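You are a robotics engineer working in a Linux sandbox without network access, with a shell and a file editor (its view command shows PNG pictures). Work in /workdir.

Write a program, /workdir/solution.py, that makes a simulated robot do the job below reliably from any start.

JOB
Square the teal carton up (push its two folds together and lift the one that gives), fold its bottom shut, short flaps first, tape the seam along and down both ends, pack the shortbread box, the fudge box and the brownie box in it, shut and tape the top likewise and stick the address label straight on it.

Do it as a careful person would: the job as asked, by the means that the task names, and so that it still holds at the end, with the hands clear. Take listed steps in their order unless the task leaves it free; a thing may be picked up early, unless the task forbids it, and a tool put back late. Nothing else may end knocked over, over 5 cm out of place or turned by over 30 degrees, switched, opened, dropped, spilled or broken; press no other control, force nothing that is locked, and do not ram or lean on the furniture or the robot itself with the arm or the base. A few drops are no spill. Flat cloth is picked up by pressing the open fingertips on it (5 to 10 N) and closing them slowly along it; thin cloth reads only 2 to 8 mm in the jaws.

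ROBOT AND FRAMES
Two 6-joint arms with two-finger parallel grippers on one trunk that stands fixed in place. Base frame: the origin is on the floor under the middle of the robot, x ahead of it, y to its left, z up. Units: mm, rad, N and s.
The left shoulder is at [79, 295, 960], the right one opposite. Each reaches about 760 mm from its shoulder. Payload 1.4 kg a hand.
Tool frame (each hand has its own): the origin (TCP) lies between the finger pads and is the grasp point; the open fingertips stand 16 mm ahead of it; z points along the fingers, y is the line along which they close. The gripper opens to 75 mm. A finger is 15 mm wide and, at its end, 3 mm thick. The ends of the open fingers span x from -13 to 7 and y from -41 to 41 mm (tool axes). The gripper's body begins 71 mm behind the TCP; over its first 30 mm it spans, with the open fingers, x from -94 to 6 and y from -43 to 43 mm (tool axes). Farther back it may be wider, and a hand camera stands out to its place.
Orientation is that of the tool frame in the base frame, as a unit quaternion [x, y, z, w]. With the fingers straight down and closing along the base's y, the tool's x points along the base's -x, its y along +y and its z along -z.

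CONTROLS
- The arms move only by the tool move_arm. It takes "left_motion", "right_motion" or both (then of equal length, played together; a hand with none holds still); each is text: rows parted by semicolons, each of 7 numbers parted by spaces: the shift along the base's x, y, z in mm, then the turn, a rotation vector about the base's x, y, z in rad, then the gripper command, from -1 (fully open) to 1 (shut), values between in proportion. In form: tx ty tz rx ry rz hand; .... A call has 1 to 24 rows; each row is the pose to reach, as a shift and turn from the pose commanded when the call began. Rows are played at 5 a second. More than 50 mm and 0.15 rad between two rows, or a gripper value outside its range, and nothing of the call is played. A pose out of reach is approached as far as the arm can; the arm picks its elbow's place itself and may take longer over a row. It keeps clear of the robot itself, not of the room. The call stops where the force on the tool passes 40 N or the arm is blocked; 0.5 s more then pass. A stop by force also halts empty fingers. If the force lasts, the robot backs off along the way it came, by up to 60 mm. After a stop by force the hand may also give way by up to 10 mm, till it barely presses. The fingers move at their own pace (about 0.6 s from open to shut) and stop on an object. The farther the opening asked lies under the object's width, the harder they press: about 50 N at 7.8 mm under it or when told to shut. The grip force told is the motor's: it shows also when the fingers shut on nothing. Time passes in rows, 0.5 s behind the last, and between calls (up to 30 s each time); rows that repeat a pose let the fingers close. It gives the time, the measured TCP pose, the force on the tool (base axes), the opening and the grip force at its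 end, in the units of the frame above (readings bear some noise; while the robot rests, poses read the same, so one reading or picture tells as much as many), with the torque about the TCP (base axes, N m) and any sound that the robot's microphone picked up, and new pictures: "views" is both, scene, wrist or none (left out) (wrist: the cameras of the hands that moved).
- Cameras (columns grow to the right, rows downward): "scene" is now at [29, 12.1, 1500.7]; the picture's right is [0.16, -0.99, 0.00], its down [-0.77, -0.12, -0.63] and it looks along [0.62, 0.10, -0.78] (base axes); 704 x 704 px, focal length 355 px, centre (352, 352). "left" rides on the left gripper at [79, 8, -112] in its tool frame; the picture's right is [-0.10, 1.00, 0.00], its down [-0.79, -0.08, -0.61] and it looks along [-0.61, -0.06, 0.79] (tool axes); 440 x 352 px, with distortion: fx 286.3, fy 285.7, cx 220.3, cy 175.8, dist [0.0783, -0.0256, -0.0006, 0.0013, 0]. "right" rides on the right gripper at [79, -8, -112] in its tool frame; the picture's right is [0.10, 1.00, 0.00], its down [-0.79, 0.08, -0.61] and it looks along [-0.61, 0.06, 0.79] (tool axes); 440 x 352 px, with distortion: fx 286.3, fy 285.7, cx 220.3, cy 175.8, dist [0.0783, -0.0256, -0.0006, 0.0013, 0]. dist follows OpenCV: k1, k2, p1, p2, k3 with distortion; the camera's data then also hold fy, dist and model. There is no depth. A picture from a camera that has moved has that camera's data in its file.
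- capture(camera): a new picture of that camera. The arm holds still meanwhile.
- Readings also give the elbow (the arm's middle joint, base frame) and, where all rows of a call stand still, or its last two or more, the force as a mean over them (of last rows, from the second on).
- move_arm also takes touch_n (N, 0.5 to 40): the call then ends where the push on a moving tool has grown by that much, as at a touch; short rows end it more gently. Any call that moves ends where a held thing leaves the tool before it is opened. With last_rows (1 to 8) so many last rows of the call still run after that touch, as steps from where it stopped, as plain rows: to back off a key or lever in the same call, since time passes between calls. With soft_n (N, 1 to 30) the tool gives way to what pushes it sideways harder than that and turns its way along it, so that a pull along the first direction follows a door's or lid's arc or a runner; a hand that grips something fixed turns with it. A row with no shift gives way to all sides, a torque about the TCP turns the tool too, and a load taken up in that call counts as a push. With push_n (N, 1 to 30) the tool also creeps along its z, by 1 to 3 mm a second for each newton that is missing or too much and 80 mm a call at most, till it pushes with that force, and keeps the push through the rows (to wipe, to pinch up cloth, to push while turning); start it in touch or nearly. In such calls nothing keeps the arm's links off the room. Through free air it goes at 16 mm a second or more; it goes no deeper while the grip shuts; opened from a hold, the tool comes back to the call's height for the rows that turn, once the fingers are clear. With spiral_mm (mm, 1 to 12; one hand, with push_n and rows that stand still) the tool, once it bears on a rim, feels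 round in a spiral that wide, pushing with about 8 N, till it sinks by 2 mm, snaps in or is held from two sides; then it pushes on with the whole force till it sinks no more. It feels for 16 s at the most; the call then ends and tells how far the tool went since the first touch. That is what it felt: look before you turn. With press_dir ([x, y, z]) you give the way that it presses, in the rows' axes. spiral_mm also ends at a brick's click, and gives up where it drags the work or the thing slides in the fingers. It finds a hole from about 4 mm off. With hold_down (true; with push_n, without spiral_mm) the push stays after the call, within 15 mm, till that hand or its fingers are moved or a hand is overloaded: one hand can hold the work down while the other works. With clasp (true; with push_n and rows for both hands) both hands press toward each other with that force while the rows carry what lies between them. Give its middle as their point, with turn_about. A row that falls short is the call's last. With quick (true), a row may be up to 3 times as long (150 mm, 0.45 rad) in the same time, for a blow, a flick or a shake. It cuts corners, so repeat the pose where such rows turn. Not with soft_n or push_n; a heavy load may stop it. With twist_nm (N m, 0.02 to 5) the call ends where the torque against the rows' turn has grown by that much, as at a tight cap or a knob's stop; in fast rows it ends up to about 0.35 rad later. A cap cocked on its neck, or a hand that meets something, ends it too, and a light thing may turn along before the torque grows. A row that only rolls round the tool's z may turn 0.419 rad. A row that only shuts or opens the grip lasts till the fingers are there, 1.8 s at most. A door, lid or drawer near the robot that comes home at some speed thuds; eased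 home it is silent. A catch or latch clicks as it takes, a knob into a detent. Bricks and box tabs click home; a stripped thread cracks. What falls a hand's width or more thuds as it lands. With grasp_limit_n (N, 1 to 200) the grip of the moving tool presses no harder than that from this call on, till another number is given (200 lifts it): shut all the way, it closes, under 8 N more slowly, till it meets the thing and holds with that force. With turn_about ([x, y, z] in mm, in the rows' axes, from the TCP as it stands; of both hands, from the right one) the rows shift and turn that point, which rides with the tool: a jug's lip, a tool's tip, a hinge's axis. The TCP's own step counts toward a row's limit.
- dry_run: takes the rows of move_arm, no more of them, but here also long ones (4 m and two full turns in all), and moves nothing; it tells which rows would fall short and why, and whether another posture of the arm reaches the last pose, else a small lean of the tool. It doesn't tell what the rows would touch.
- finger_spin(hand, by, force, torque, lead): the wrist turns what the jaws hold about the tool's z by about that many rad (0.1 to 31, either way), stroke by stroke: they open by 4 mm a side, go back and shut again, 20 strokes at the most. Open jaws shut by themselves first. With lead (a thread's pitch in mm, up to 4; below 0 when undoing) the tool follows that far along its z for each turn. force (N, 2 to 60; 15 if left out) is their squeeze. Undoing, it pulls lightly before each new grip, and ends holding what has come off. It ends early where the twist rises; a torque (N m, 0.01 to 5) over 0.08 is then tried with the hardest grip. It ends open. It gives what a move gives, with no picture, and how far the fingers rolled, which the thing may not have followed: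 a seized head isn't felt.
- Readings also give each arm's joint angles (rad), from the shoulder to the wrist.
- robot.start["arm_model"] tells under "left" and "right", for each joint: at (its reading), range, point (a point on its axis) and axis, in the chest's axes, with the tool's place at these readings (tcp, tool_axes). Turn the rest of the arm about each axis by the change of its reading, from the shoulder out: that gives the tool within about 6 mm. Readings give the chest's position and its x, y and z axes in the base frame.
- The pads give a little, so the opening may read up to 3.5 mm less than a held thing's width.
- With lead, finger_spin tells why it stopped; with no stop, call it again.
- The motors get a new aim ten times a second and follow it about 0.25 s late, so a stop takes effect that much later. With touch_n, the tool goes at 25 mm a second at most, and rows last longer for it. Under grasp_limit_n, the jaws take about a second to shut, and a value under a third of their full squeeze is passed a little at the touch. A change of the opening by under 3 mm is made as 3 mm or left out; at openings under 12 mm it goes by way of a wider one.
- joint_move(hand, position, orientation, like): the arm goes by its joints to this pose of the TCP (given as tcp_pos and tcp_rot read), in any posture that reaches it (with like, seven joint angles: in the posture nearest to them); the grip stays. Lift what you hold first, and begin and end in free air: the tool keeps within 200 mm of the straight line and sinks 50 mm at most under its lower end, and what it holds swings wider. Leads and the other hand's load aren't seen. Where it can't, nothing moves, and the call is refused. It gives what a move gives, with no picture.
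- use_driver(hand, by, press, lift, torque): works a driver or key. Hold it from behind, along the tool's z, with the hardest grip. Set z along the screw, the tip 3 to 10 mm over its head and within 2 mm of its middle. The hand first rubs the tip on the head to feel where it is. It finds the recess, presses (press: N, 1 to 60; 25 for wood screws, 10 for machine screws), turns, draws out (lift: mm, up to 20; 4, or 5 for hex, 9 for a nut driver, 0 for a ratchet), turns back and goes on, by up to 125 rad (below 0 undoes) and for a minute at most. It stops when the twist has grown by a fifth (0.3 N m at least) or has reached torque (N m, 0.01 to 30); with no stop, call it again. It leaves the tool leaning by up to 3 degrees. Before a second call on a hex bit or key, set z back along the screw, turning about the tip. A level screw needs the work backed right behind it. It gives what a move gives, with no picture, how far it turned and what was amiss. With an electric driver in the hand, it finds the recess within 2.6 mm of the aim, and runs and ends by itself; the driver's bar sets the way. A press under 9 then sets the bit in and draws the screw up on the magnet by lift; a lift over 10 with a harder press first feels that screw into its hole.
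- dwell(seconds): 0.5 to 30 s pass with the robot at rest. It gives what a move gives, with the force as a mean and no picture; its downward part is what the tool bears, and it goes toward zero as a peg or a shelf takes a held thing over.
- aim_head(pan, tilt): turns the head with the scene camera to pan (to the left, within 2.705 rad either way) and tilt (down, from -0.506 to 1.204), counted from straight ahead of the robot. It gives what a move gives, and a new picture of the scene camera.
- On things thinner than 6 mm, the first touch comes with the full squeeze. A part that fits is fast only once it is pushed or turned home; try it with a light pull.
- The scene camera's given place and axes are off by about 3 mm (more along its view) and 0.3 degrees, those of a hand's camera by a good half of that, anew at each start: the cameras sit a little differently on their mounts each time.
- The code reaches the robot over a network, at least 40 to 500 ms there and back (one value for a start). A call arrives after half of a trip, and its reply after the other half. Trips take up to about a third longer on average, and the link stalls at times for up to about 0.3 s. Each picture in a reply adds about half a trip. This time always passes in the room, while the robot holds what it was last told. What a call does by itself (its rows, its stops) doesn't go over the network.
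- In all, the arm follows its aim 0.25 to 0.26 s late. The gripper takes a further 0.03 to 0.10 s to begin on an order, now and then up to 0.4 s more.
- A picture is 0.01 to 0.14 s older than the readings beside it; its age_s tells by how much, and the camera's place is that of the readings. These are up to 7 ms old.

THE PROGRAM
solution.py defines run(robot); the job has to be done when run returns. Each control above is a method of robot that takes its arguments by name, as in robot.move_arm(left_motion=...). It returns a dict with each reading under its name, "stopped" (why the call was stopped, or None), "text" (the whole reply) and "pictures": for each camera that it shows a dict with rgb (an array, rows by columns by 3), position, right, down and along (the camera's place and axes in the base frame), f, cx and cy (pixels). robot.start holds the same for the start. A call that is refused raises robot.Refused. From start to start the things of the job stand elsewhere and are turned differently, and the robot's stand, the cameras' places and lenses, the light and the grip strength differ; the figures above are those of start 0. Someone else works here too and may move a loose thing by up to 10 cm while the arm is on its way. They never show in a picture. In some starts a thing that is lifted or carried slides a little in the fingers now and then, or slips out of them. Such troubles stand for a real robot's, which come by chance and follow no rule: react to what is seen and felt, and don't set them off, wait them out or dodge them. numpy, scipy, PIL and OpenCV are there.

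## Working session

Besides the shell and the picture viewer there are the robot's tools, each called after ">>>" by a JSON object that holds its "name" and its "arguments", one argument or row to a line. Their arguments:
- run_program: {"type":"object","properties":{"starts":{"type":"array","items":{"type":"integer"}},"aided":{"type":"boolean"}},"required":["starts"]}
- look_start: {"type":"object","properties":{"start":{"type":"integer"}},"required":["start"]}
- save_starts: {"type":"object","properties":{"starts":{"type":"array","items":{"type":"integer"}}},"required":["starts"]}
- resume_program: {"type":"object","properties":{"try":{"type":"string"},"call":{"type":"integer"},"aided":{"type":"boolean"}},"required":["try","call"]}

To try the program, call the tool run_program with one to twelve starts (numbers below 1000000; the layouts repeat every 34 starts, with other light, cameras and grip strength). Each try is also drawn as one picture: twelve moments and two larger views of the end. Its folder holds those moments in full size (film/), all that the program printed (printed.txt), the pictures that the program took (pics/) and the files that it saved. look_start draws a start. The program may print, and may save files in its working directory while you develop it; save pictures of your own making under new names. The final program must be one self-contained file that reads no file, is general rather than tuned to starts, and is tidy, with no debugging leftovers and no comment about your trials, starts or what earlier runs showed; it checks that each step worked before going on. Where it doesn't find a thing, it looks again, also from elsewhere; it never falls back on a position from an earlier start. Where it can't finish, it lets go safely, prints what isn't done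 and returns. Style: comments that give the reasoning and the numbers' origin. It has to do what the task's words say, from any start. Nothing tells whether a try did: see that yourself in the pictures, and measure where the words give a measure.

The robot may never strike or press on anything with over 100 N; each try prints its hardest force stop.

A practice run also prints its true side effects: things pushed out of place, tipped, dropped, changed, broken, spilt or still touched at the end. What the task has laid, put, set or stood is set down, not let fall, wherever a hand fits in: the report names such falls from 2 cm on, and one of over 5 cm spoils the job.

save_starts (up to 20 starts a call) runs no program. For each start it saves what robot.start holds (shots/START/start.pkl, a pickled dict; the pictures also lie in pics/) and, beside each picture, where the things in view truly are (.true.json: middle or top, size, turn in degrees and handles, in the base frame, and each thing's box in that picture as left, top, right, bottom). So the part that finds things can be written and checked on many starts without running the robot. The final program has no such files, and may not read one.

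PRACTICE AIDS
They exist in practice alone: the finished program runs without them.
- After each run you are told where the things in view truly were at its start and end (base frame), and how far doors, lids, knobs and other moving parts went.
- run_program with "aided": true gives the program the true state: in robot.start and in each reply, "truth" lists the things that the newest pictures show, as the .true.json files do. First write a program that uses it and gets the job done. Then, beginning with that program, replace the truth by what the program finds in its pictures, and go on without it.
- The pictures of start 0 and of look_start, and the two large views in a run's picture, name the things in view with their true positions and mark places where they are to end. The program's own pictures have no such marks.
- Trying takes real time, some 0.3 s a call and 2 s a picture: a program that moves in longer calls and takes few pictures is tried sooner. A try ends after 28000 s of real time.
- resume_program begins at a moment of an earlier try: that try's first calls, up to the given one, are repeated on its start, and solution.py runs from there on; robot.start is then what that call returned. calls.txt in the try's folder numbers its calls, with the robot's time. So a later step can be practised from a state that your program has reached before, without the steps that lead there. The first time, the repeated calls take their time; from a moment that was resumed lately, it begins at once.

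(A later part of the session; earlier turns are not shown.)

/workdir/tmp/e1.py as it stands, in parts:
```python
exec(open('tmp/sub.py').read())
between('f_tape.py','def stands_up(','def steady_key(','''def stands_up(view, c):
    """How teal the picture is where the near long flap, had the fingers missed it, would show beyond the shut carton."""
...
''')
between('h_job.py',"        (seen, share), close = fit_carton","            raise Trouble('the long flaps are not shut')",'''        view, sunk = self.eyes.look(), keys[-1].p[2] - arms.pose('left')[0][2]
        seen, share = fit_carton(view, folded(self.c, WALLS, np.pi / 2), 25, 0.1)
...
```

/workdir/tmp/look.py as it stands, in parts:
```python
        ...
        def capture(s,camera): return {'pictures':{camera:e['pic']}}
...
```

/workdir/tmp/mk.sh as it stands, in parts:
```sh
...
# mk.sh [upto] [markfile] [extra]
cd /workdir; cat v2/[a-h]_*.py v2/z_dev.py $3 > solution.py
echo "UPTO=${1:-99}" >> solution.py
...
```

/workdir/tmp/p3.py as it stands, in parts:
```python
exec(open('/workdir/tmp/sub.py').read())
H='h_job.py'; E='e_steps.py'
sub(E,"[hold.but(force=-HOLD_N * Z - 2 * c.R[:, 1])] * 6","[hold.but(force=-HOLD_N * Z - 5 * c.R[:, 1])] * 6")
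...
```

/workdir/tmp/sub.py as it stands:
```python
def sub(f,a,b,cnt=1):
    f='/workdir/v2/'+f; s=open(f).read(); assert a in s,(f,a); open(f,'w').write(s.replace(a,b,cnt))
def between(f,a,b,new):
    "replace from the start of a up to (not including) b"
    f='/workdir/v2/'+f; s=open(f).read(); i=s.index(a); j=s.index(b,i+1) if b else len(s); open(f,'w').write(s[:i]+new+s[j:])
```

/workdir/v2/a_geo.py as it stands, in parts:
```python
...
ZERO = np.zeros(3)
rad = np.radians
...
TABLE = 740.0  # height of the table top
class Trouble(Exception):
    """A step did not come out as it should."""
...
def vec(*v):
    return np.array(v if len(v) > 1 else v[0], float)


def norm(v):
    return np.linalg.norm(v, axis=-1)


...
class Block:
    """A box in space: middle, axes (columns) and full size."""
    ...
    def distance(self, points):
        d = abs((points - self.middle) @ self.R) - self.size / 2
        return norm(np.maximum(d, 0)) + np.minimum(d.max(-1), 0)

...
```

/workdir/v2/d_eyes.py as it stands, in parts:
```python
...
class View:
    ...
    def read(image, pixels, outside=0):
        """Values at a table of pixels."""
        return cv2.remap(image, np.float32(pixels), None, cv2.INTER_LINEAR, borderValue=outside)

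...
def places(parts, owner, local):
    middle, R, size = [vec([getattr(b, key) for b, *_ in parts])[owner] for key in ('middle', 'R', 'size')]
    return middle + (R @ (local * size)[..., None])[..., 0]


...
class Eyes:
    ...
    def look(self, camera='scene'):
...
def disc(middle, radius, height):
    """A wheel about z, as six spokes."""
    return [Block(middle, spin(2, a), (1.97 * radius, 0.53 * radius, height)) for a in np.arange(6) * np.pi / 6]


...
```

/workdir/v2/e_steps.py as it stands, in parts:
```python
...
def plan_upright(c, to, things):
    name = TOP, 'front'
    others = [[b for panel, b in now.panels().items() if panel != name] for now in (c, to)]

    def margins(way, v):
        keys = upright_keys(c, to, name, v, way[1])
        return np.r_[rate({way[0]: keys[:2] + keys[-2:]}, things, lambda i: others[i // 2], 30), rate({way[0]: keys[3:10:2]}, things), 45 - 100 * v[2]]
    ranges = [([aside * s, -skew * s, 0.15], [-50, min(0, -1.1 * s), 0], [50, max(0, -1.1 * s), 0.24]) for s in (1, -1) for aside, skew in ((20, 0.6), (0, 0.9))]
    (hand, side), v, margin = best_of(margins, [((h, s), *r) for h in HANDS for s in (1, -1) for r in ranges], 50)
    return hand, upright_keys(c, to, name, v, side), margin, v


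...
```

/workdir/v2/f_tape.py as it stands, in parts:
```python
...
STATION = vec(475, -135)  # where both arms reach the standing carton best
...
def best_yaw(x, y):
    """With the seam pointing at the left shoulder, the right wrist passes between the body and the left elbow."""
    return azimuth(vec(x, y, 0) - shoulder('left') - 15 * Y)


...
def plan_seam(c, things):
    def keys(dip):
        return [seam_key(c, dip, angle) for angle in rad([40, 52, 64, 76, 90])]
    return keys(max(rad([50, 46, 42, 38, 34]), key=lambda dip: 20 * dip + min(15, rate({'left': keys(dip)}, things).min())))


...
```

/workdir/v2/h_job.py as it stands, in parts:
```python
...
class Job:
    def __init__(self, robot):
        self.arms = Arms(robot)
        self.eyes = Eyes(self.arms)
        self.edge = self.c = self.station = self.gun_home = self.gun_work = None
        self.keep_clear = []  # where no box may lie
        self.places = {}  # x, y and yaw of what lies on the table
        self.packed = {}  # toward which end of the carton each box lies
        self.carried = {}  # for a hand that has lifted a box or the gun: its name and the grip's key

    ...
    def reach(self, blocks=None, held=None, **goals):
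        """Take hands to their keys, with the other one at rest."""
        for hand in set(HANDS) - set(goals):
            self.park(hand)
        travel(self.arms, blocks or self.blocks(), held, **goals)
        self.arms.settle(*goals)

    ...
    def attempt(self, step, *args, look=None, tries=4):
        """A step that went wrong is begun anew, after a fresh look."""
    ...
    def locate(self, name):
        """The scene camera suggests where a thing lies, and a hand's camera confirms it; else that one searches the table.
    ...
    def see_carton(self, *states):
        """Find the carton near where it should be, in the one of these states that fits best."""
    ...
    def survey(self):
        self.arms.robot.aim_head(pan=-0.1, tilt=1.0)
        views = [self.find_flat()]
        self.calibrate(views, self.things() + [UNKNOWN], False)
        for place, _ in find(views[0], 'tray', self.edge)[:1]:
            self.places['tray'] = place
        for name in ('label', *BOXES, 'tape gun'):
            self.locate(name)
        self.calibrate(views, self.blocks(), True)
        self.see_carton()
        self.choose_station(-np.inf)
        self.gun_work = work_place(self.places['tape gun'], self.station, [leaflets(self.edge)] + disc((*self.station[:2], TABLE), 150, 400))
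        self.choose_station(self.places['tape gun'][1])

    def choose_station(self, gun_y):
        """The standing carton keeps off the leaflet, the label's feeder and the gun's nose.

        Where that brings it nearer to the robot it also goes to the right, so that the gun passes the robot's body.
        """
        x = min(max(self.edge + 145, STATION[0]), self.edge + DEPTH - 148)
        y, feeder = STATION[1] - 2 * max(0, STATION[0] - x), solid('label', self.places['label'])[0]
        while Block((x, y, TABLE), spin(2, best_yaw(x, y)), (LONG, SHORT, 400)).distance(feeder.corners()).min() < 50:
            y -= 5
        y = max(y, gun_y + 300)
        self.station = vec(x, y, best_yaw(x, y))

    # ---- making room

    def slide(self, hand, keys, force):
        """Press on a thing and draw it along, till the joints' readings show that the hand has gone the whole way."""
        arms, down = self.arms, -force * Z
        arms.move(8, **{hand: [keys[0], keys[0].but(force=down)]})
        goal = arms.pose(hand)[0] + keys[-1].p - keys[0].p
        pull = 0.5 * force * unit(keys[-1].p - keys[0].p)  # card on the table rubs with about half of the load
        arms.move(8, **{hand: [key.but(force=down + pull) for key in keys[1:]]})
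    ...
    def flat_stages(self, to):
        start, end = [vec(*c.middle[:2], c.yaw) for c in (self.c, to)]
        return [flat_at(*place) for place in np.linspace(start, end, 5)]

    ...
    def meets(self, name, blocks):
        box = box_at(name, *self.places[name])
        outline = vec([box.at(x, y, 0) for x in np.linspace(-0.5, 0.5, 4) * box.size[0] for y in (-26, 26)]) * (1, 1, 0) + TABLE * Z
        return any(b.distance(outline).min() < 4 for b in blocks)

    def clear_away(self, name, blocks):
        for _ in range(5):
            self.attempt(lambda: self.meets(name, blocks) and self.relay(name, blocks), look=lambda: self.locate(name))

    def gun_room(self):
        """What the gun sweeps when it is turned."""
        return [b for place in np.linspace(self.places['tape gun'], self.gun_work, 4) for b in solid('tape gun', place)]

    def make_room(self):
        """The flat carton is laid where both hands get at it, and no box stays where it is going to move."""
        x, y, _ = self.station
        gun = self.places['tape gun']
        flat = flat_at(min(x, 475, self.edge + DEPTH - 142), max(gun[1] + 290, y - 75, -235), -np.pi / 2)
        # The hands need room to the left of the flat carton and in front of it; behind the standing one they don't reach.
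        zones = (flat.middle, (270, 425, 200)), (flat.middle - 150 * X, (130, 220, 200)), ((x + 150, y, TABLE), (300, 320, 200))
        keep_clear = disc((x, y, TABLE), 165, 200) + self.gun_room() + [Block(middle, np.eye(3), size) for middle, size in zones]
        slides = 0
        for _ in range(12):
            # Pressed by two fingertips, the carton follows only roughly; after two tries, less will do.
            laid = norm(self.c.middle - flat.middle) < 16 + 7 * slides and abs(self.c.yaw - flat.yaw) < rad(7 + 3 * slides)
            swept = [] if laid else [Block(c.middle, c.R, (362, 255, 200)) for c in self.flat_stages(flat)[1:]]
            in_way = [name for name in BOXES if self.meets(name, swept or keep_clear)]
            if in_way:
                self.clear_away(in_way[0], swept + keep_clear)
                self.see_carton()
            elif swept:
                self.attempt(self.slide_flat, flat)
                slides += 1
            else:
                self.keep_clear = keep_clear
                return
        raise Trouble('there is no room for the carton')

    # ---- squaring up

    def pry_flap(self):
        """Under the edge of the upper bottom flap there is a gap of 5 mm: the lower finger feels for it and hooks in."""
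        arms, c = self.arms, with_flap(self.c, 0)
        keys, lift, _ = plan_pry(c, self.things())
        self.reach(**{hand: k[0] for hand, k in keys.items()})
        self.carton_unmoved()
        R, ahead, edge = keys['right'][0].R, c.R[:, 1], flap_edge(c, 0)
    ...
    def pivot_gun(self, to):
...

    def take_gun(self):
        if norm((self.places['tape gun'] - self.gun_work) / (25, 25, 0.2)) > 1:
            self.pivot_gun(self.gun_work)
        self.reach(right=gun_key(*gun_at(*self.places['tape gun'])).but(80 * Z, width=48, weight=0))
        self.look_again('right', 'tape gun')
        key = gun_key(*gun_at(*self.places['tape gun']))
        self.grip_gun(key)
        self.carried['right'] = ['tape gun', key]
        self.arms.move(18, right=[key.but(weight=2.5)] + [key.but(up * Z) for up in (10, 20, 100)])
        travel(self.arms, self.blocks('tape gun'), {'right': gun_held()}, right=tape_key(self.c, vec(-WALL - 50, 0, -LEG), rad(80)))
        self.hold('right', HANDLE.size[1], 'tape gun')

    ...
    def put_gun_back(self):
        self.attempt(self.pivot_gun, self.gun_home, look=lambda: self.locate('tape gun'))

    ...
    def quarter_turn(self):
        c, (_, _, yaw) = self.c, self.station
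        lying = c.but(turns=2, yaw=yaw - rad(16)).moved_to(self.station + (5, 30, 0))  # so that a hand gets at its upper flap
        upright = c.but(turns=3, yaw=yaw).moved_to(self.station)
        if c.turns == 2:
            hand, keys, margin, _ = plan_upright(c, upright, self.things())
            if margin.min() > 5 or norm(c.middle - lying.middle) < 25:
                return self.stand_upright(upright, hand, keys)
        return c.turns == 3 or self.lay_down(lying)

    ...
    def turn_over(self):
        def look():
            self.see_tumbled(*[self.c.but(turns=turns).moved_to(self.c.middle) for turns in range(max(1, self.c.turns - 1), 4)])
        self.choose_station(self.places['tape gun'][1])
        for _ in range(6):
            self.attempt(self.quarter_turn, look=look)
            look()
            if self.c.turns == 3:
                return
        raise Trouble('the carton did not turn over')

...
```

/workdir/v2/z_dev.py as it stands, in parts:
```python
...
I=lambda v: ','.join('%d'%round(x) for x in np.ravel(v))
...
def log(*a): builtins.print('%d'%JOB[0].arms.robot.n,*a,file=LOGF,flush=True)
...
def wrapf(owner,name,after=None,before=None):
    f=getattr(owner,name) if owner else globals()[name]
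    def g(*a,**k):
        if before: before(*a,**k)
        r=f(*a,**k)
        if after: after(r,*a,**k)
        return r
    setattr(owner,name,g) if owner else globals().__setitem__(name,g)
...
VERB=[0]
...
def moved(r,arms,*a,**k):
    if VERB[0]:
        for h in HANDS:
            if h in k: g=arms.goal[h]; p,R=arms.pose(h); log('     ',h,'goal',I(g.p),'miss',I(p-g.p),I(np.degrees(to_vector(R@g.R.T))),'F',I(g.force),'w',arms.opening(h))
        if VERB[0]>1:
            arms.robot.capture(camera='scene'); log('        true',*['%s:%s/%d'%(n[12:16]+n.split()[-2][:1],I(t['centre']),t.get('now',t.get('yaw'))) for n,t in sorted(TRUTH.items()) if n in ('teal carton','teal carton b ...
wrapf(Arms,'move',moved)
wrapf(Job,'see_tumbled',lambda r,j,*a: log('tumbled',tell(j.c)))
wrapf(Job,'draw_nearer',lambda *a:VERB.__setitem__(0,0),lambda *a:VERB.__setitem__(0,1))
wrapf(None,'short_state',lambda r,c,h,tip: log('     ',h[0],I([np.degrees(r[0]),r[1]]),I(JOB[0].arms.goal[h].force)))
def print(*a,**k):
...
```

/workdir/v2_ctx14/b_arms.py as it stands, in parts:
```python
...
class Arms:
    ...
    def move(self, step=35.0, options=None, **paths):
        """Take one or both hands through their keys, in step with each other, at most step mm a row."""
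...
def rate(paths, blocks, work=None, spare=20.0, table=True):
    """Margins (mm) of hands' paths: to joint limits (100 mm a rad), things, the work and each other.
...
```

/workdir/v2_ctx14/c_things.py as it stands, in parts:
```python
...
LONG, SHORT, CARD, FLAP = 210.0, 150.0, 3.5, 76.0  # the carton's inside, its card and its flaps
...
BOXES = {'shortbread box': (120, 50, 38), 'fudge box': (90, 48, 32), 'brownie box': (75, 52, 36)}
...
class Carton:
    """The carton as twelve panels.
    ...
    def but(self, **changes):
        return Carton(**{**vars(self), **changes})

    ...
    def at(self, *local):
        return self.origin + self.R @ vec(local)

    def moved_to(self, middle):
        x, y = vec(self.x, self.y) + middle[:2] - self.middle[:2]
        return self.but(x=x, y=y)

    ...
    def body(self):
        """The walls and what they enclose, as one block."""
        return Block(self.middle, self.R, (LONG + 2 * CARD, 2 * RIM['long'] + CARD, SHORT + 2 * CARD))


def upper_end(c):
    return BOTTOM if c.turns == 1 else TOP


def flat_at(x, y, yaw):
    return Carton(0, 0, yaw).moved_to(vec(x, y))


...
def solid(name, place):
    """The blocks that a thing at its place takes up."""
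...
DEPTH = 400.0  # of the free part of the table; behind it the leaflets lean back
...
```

```bash
cd /workdir; python3 - <<'E'
exec(open('tmp/sub.py').read())
between('h_job.py','    def choose_station','    # ---- making room','''    def choose_station(self, gun_y):
        """The standing carton keeps off the leaflet, the label's feeder and the gun's nose.

        Where that brings it nearer to the robot it also goes to the right, so that the gun passes the robot's body.
        """
        x = min(max(self.edge + 145, STATION[0]), self.edge + DEPTH - 144)
        feeder = solid('label', self.places['label'])[0]
        for y in np.linspace(STATION[1] - 2 * max(0, STATION[0] - x), -190, 9):  # the left hand reaches no farther
            if Carton(0, 0, best_yaw(x, y), 3, np.pi / 2).moved_to(vec(x, y)).gap(feeder) > 45:
                break
        y = max(y, gun_y + 300)
        self.station = vec(x, y, best_yaw(x, y))

''')
sub('c_things.py','''SHORT + 2 * CARD))

''','''SHORT + 2 * CARD))

    def gap(self, block):
        """How far the walls keep from a block that stands on the table."""
        body = self.body()
        points = vec([body.at(*body.size * (x, y, z)) for x in np.linspace(-0.5, 0.5, 9) for y in (-0.5, 0, 0.5) for z in (-0.5, 0, 0.5)])
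        return block.distance(points * (1, 1, 0) + TABLE * Z).min()

''')
sub('f_tape.py','''    return keys(max(rad([50, 46, 42, 38, 34]), key=lambda dip: 20 * dip + min(15, rate({'left': keys(dip)}, things).min())))''',
'''
    def worth(dip):
        return 20 * dip + min(15, rate({'left': keys(dip) + [keys(dip)[0].but(40 * Z, force=ZERO)]}, things).min())
    return keys(max(rad([50, 46, 42, 38, 34, 30]), key=worth))''')
sub('h_job.py','''        lying = c.but(turns=2, yaw=yaw - rad(16)).moved_to(self.station + (5, 30, 0))  # so that a hand gets at its upper flap
''','''        # It is laid a little to the left and turned, so that a hand gets at its upper flap, but clear of the label's feeder.
        for aside in (30, 20, 10, 0, -10):
            lying = c.but(turns=2, yaw=yaw - rad(16)).moved_to(self.station + (5, aside, 0))
            if lying.gap(solid('label', self.places['label'])[0]) > 30:
                break
''')
sub('h_job.py','''        self.choose_station(self.places['tape gun'][1])

    def choose''','''        self.choose_station(self.gun_work[1])

    def choose''')
between('h_job.py','    def make_room','    # ---- squaring up','''    def make_room(self):
        """The gun makes way, the flat carton is laid where both hands get at it, and no box stays where that is going to move."""
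        x, y, _ = self.station
        flat = flat_at(min(x, 475, self.edge + DEPTH - 142), max(self.gun_work[1] + 290, y - 75, -235), -np.pi / 2)
        # The hands need room to the left of the flat carton and in front of it; behind the standing one they don't reach.
        zones = (flat.middle, (270, 425, 200)), (flat.middle - 150 * X, (130, 220, 200)), ((x + 150, y, TABLE), (300, 320, 200))
        keep_clear = disc((x, y, TABLE), 165, 200) + self.gun_room() + [Block(middle, np.eye(3), size) for middle, size in zones]
        for name in BOXES:
            if self.meets(name, self.gun_room()):
                self.clear_away(name, keep_clear)
        self.attempt(self.gun_to_work, look=lambda: self.locate('tape gun'))
        slides = 0
        for _ in range(12):
            # Pressed by two fingertips, the carton follows only roughly; after two tries, less will do.
            laid = norm(self.c.middle - flat.middle) < 16 + 7 * slides and abs(self.c.yaw - flat.yaw) < rad(7 + 3 * slides)
            swept = [] if laid else [Block(c.middle, c.R, (362, 255, 200)) for c in self.flat_stages(flat)[1:]]
            in_way = [name for name in BOXES if self.meets(name, swept or keep_clear)]
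            if in_way:
                self.clear_away(in_way[0], swept + keep_clear)
                self.see_carton()
            elif swept:
                self.attempt(self.slide_flat, flat)
                slides += 1
            else:
                self.keep_clear = keep_clear
                return
        raise Trouble('there is no room for the carton')

''')
sub('h_job.py','''    def take_gun(self):
        if norm((self.places['tape gun'] - self.gun_work) / (25, 25, 0.2)) > 1:
            self.pivot_gun(self.gun_work)
''','''    def gun_to_work(self):
        if norm((self.places['tape gun'] - self.gun_work) / (25, 25, 0.2)) > 1:
            self.pivot_gun(self.gun_work)

    def take_gun(self):
        self.gun_to_work()
''')
E
grep -n "choose_station" v2/h_job.py; cat v2/g_pack.py
```

```text
157:                    self.choose_station(self.places[name][1])
215:        self.choose_station(-np.inf)
217:        self.choose_station(self.gun_work[1])
219:    def choose_station(self, gun_y):
722:        self.choose_station(self.places['tape gun'][1])


# ----------------------------------------------------------------- packing

SLOTS = {'shortbread box': (28, 39, rad(14)), 'fudge box': (47, -24, 0), 'brownie box': (52, -24, 0)}
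GRIP_DEPTH = 14.0  # fingertips under a box's top: any deeper and the wrist would come between the flaps


def box_key(box, way, along, pitch, width=0.0, depth=None):
    """The jaws across a box, so far from its middle; way says toward which end the camera points."""
    ahead, up = way * box.R[:, 0], box.R[:, 2]
    R = axes(ahead * np.sin(pitch) - up * np.cos(pitch), x=ahead)
    return Key(box.middle + along * ahead + (box.size[2] / 2 - (depth or box.size[2] - 13)) * up, R, width)


def box_held(box, key):
    """Balls that cover a box in the hand."""
    points = [box.at(x, y, 0) for x in np.linspace(-1, 1, 4) * (box.size[0] / 2 - 12) for y in (-12, 12)]
    return np.column_stack([(points - key.p) @ key.R, np.full(8, box.size[2] / 2)])


def slot(c, name, end):
    """A box's place in the carton. All lie flat, since the short flaps are bent down to 38 mm over the floor.

    The fingers thicken by 16 degrees, so the first box is leant to get it near the far wall.
    """
    along, across, lean = SLOTS[name]
    length, size = c.R[:, 0], vec(BOXES[name])
    middle = c.middle + end * along * length + across * cross(Z, length)
    middle[2] = TABLE + 2 * CARD + size[2] / 2 + 25 * lean + 1
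    return Block(middle, spin(2, c.yaw) @ spin(0, lean), size)


def pack_keys(c, name, end, out, pitch):
    """Down between the flaps, the fingertips so far out from the carton's middle toward the camera's side."""
    place, length, width = slot(c, name, end), c.R[:, 0], cross(Z, c.R[:, 0])
    key = pack_grip(place, name, end, out, pitch, 0)
    lengthwise, across = [((c.middle - place.middle) @ a) * a for a in (length, width)]
    entry = from_vector(rad(16) * length) @ spin(2, c.yaw) @ place.R.T @ key.R  # the wrist can't point straight down so high
    return [key.but(178 * Z + 0.4 * lengthwise + 0.7 * across, R=entry), key.but(120 * Z + 0.1 * lengthwise + 0.6 * across),
            key.but(85 * Z + 0.5 * across), key.but(50 * Z), key]


def pack_grip(box, name, way, out, pitch, width=75.0):
    return box_key(box, way, out - SLOTS[name][0], pitch, width, GRIP_DEPTH)


def plan_pack(c, box, name, ends, things):
    def margins(way, v):
        grip = pack_grip(box, name, way[0], *v)
        return np.r_[rate({'right': [grip, grip.but(45 * Z)]}, things + c.blocks()),
                     rate({'right': pack_keys(c, name, way[1], *v)[::2]}, things), 40 - abs(v[0] - 40)]
    return best_of(margins, [((take, end), [40, 0.27], [36, 0.22], [50, 0.36]) for take in (1, -1) for end in ends], 25)


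def pick_key(box, way, along, pitch, skew, lean):
    """A far box is taken askew; it turns into the jaws as they shut."""
    key = box_key(box, way, along, pitch, 75)
    return key.but(R=spin(2, skew) @ from_vector(lean * box.R[:, 0]) @ key.R)


def plan_pick(hand, box, things):
    """The best grip on a box, as nearly square as reach allows."""
    def margins(way, v):
        grip = pick_key(box, way, *v)
        return np.r_[rate({hand: [grip, grip.but(35 * Z)]}, things, spare=60), 45 - 15 * abs(v[1]), 45 - 2 * abs(v[0] - 12 * v[1])]
    for skew, lean in ((0, 0), (0.2, 0), (0.38, 0.08)):
        choices = [(way, [12 * pitch, pitch, s, t], [-18, -0.87, -skew, -lean], [18, 0.7, skew, lean])
                   for way in (1, -1) for pitch in (-0.8, -0.3, 0.3, 0.7) for s in {-skew, skew} for t in {-lean, lean}]
        plan = best_of(margins, choices, 40, 2)
        if plan[2].min() > 15:
            break
    return plan


def rake_keys(box, turn, dip):
    """The fingertips reach just over a box's far edge; their slanting backs then wedge it along."""
    ahead = box.R[:, 1] * np.sign(box.R[0, 1])
    z = heading(azimuth(ahead) + turn, dip)
    R = axes(z, y=cross(Z, z))
    edge = box.middle + box.size[1] / 2 * ahead + box.size[2] / 2 * Z - 7 * R[:, 0]
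    way = (-20, 45, 0), (8, 8, 0), (7, -8, 1), (-10, -12, 1.5), (-45, -12, 1.5), (-30, 5, 0), (-30, 45, 0)
    return [Key(edge + x * ahead + z * Z, R, max(0, 30 - 60 * abs(turn)), force * R[:, 0]) for x, z, force in way]


def plan_rake(box, things):
    def margins(hand, v):
        return np.r_[rate({hand: rake_keys(box, *v)[:5:2]}, things, spare=25) + (0, 15, 0, 0), 30 * v[1], 30 - 30 * abs(v[0])]
    return best_of(margins, [(hand, [-0.3 * SIDE[hand], 0.6], [-0.6, 0.5], [0.6, 1.2]) for hand in HANDS], 60)


def plan_spot(box, name, hand, grip, things, corner, keep_clear):
    """Where to put a box down, if possible so that the right hand can take it from there for packing."""
    spots = [Block((x, y, box.middle[2]), spin(2, yaw), box.size) for x in np.arange(corner[0] + 40, 600, 20)
             for y in np.arange(corner[1], 330, 20) for yaw in rad(np.arange(0, 360, 20))]
    outline = vec([[spot.at(x, y, 0) for x in np.linspace(-0.5, 0.5, 4) * box.size[0] for y in (-26, 26)] for spot in spots])
    room = np.min([b.distance(outline).min(1) - 8 for b in things + keep_clear] + [outline[..., 0].min(1) - corner[0] + 10], 0)
    spots, room = [s for s, r in zip(spots, room) if r > 0], room[room > 0]
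    puts = [box_key(spot, *grip, 75) for spot in spots]
    takes = [[pack_grip(spot, name, way, 40, 0.25) for spot in spots] for way in (1, -1)]

    def reach(hand, keys):
        return 100 * np.minimum(solve(hand, keys)[2], solve(hand, [k.but(45 * Z) for k in keys])[2])

    def worth(put, take):
        return np.minimum(put, 25) + 5 * np.minimum(put - 8, 0) + np.clip(take, -60, 25)

    def closely(i):
        put = rate({hand: [puts[i], puts[i].but(45 * Z)]}, things, spare=60).min()
        take = max(rate({'right': [keys[i], keys[i].but(45 * Z)]}, things).min() for keys in takes)
        return worth(min(room[i], put), take)
    rough = worth(np.minimum(room, reach(hand, puts)), np.maximum(*[reach('right', keys) for keys in takes])) + 0.02 * np.minimum(room, 80)
    i = max(np.argsort(-rough)[:80], key=closely)
    return spots[i], closely(i)


def plan_relay(box, name, things, corner, keep_clear):
    """Hand, grip and new place for a box; None if neither hand gets hold of it."""
    plans = []
    for hand in HANDS:
        way, v, margin = plan_pick(hand, box, things)
        if margin.min() > 0:
            spot, worth = plan_spot(box, name, hand, (way, *v[:2]), things, corner, keep_clear)
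            plans.append((worth + 2 * min(margin.min(), 20), hand, way, v, spot))
    return max(plans, key=lambda plan: plan[0], default=None)
```

```bash
cd /workdir; python3 - <<'E'
exec(open('tmp/sub.py').read())
sub('h_job.py','''                else:
                    self.choose_station(self.places[name][1])
''','''                else:
                    self.gun_to_work()
''')
sub('h_job.py','''        self.choose_station(self.places['tape gun'][1])
        for _ in range(6)''','''        for _ in range(6)''')
sub('h_job.py','''        keep_clear = disc((x, y, TABLE), 165, 200) + self.gun_room() + [Block(middle, np.eye(3), size) for middle, size in zones]
        for name in BOXES:
            if self.meets(name, self.gun_room()):
                self.clear_away(name, keep_clear)
        self.attempt(self.gun_to_work, look=lambda: self.locate('tape gun'))
''','''        self.keep_clear = disc((x, y, TABLE), 165, 200) + self.gun_room() + [Block(middle, np.eye(3), size) for middle, size in zones]
        self.gun_to_work()
''')
sub('h_job.py',"swept or keep_clear)]","swept or self.keep_clear)]")
sub('h_job.py',"swept + keep_clear)","swept + self.keep_clear)")
sub('h_job.py','''                self.keep_clear = keep_clear
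                return''','''                return''')
between('h_job.py','    def gun_to_work','    def take_gun','''    def gun_to_work(self):
        if self.gun_work is not None and norm((self.places['tape gun'] - self.gun_work) / (25, 25, 0.2)) > 1:
            self.move_gun(self.gun_work)

''')
between('h_job.py','    def gun_room','    def make_room','''    def gun_room(self, to):
        """What the gun sweeps on its way there."""
        return [b for place in np.linspace(self.places['tape gun'], to, 4) for b in solid('tape gun', place)]

''')
sub('h_job.py',"+ self.gun_room() +","+ self.gun_room(self.gun_work) +")
sub('h_job.py','''    def gun_to_work(self):''','''    def move_gun(self, to):
        for name in set(BOXES) & set(self.places):
            if self.meets(name, self.gun_room(to)):
                self.clear_away(name, self.keep_clear + self.gun_room(to))
        self.attempt(self.pivot_gun, to, look=lambda: self.locate('tape gun'))

    def gun_to_work(self):''')
sub('h_job.py','''        self.attempt(self.pivot_gun, self.gun_home, look=lambda: self.locate('tape gun'))''','''        self.gun_work = None
        self.move_gun(self.gun_home)''')
sub('h_job.py',"for name in set(BOXES) & set(self.places):\n            if self.meets","for name in BOXES:\n            if name in self.places and self.meets")
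E
export OMP_NUM_THREADS=1; (timeout 570 python3 tmp/sweep.py $(seq 0 2 33) > tmp/o1.txt 2>&1 & timeout 570 python3 tmp/sweep.py $(seq 1 2 33) > tmp/o2.txt 2>&1; wait); sort -n tmp/o1.txt tmp/o2.txt | sed 's/pres[0-9]* //g; s/ | | | / ||| /g' | cut -c1-250
```

```text
0 e346 y-55 491,-130 ||| | | uprir17 -50,-48,19 | pack-98 sL>426,90:80 pack-68 fL>406,110:83 pack-65 bL>426,90:90 ||| | labe4 | ok 986s/34s
1 e296 y-155 475,-135 | sR>336,-478:0 rake19,2 bR>336,182:6 ||| | uprir23 -50,-45,16 | pack11 | bend9 ||| | ok 984s/33s
2 e246 y-55 475,-135 | bR>286,-379:36 sL>286,41:73 ||| | uprir23 -50,-45,16 | pack-27 fL>366,121:90 | bend9 ||| | ok 983s/36s
3 e196 y-205 452,-187 | fR>256,-535:66 bR>396,45:51 sR>256,5:87 | swin-1 ||| uprir9 43,-29,17 | | bend2 ||| | ok 984s/38s
4 e246 y-55 475,-130 | bR>286,-370:59 ||| | uprir21 -50,-45,16 | pack-95 sL>366,130:90 pack-102 fR>386,110:87 | bend8 ||| | ok 992s/37s
5 e346 y-205 491,-135 | fR>386,-499:48 rake18,2 bR>386,181:0 ||| | uprir7 -30,-59,14 | pack-69 sR>426,-359:76 pack6 ||| | | ok 986s/41s
6 e296 y-155 475,-135 | sL>356,143:69 bR>336,-497:19 ||| | uprir23 -50,-45,16 | pack-125 fL>376,123:75 pack5 | bend9 ||| | ok 985s/35s
7 e296 y-205 475,-135 | sL>356,96:79 fR>476,96:49 bR>336,-524:23 ||| | uprir23 -50,-45,16 | pack-8 fR>356,-344:67 | bend9 ||| | ok 1019s/40s
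8 e346 y-155 491,-135 | fR>386,-503:49 sL>426,117:63 rake17,8 bR>546,137:-42 ||| | uprir7 -30,-59,14 | pack10 pack1 fR>426,97:80 pack-104 bL>426,97:90 ||| | | ok 1038s/41s
9 e196 y-105 452,-176 | bR>256,184:50 sR>256,24:87 ||| | uprir8 30,-28,20 | pack-2 fL>316,44:90 | bend1 ||| | ok 987s/41s
10 e296 y-155 475,-135 | bR>336,-447:54 sL>356,153:61 | swin-3 ||| uprir23 -50,-45,16 | pack-27 fR>396,113:90 pack11 | bend9 ||| | ok 964s/37s
11 e196 y-55 452,-176 | bL>436,104:44 ||| | uprir8 30,-28,20 | pack-127 sL>276,-36:84 | bend1 ||| | ok 953s/37s
12 e346 y-205 491,-190 | sL>406,41:33 rake20,1 bR>386,-499:45 | pry4 swin-11 ||| lay_10 uprir3 50,-37,18 | pack7 pack-2 fL>426,41:71 pack8 ||| | | ok 1001s/41s
13 e196 y-205 452,-187 | fR>256,10:80 bR>256,-550:56 | swin-1 ||| uprir9 43,-29,17 | | bend2 ||| | ok 946s/39s
14 e246 y-155 475,-135 | bR>286,-460:46 fL>426,100:73 | swin3 ||| uprir23 -50,-45,16 | pack2 sR>346,-340:90 | bend9 ||| | ok 978s/39s
15 e346 y-155 491,-135 | fR>386,-505:42 sL>426,115:65 rake18,3 bR>546,95:12 ||| | uprir7 -30,-59,14 | pack1 fR>426,95:83 pack-25 bL>406,115:89 ||| | | ok 1043s/44s
16 e246 y-155 475,-156 | fL>306,129:70 bR>426,89:27 sL>286,9:76 | swin-10 ||| uprir18 -42,-44,22 ||| | | | ok 994s/38s
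17 e246 y-105 475,-135 | bR>286,-370:77 fR>286,30:73 | swin2 ||| uprir23 -50,-45,16 | pack-45 sR>366,130:90 | bend9 ||| | ok 987s/37s
18 e246 y-105 475,-135 | bR>386,71:59 ||| | uprir23 -50,-45,16 | pack-43 sL>306,-29:71 pack-65 fR>326,-349:88 pack-13 bL>366,131:90 | bend9 ||| | ok 1006s/40s
19 e296 y-55 475,-130 | fL>456,150:47 bR>336,-450:19 ||| | uprir21 -50,-45,16 | pack-108 sR>336,-330:78 pack-4 fL>396,110:90 | bend8 ||| | ok 1004s/38s
20 e196 y-105 452,-181 | bR>256,-425:64 ||| | uprir16 -37,-44,19 | pack-21 sL>276,35:90 pack-14 fL>336,115:90 | bend2 ||| | ok 971s/39s
21 e196 y-105 452,-181 | bR>256,-410:66 ||| | uprir16 -37,-44,19 | pack-44 fL>276,-10:70 | bend2 ||| | ok 953s/35s
22 e246 y-155 475,-135 | bR>286,-409:74 fL>286,-9:78 ||| | uprir23 -50,-45,16 | | bend9 ||| | ok 953s/33s
23 e346 y-205 491,-135 | sL>406,101:76 fR>386,-539:29 rake18,0 rake22,0 rake26,-1 bR>526,101:-14 ||| | uprir7 -30,-59,14 | pack10 pack-28 bL>406,101:64 ||| | labe2 | ok 1050s/42s
24 e296 y-55 475,-133 | bR>416,127:15 ||| | uprir22 -50,-45,16 | pack-24 sR>336,-333:78 pack-222 fL>356,47:71 pack7 | bend9 ||| | ok 971s/35s
25 e246 y-155 475,-135 | bR>286,-443:6 | swin3 ||| uprir23 -50,-45,16 | pack2 sR>326,-303:90 pack-6 fL>366,97:90 | bend9 ||| | ok 977s/37s
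26 e246 y-5 475,-130 | bL>286,-330:18 ||| | uprir21 -50,-45,16 | pack-45 sR>546,-470:90 pack-2 fL>366,130:90 | bend8 ||| | ok 1002s/39s
27 e296 y-155 475,-135 | sL>376,118:80 fL>496,118:20 bR>336,-482:12 ||| | uprir23 -50,-45,16 | pack-19 fL>396,118:90 | bend9 ||| | ok 994s/39s
28 e246 y-105 475,-135 | bR>286,-448:59 | swin-5 ||| uprir19 -46,-45,19 | pack-74 sR>306,-308:90 pack-67 fR>366,132:88 | bend9 ||| labe10 | ok 974s/36s
```

```bash
cd /workdir; python3 - <<'E'
exec(open('tmp/sub.py').read())
sub('e_steps.py',"for aside, skew in ((20, 0.6), (0, 0.9))]","for aside, skew in ((20, 0.6), (-40, 0.8))]")
sub('z_dev.py',"wrapf(None,'short_state'","wrapf(Job,'stand_upright',lambda *a:VERB.__setitem__(0,0),lambda *a:VERB.__setitem__(0,2))\nwrapf(Job,'lay_down',lambda *a:VERB.__setitem__(0,0),lambda *a:VERB.__setitem__(0,2))\nwrapf(Job,'let_go',before=lambda *a:VERB.__setitem__(0,0))\nwrapf(None,'short_state'")
between('z_dev.py',"            arms.robot.capture(camera='scene'); log(","wrapf(Arms,'move',moved)","            JOB[0].eyes.look(); t=TRUTH.get('teal carton'); log('        true',t and (I(t['centre']),t['yaw'],t['tilt']),TRUTH.get('carton leaflet',{}).get('centre'))\n")
E
export OMP_NUM_THREADS=1; (timeout 570 python3 tmp/sweep.py 3 5 12 30 31 > tmp/o1.txt 2>&1 & timeout 570 python3 tmp/sweep.py 9 29 32 33 > tmp/o2.txt 2>&1; wait); sort -n tmp/o1.txt tmp/o2.txt | sed 's/pres[0-9]* //g; s/ | | | / ||| /g' | cut -c1-250; tmp/mk.sh
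```

```text
3 e196 y-205 452,-187 | fR>256,-535:66 bR>396,45:51 sR>256,5:87 | swin-1 ||| uprir9 -31,-46,18 | | bend2 ||| | ok 984s/38s
5 e346 y-205 491,-135 | fR>386,-499:48 rake18,2 bR>386,181:0 ||| | uprir17 -50,-48,19 | pack-69 sR>426,-359:76 pack6 ||| | | ok 986s/37s
9 e196 y-105 452,-176 | bR>256,184:50 sR>256,24:87 ||| | uprir20 -50,-47,22 | pack-2 fL>316,44:90 | bend1 ||| | ok 987s/38s
12 e346 y-205 491,-190 | sL>406,41:33 rake20,1 bR>386,-499:45 | pry4 swin-11 ||| lay_10 uprir11 -50,-51,24 | pack7 pack-2 fL>426,41:71 pack8 ||| | | ok 1001s/39s
29 e196 y-105 452,-181 | bR>256,-431:57 ||| | uprir17 -43,-46,22 | pack-72 fL>336,89:90 | bend2 ||| | ok 950s/35s
30 e346 y-55 491,-135 | rake5,-27 bL>406,124:35 ||| | uprir17 -50,-48,19 | pack-38 sR>386,-376:49 pack-138 fL>526,84:20 pack-27 fL>506,64:40 pack11 ||| | | ok 1040s/40s
31 e296 y-205 475,-135 | sL>356,90:77 fR>336,-490:76 bR>476,90:32 ||| | uprir23 -50,-45,17 | pack-23 bL>356,90:62 | bend9 ||| labe-6 | ok 1009s/39s
32 e296 y-155 475,-135 | bR>336,-523:23 ||| | uprir23 -50,-45,17 | pack-36 sR>356,-363:90 pack-62 fL>396,117:84 | bend9 ||| | ok 981s/35s
33 e196 y-5 452,-170 | bR>516,-510:55 ||| stea11 | uprir21 -50,-46,22 | pack-80 sL>296,50:90 pack-32 fL>356,110:90 | bend0 | stea11 ||| ok 968s/40s
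```

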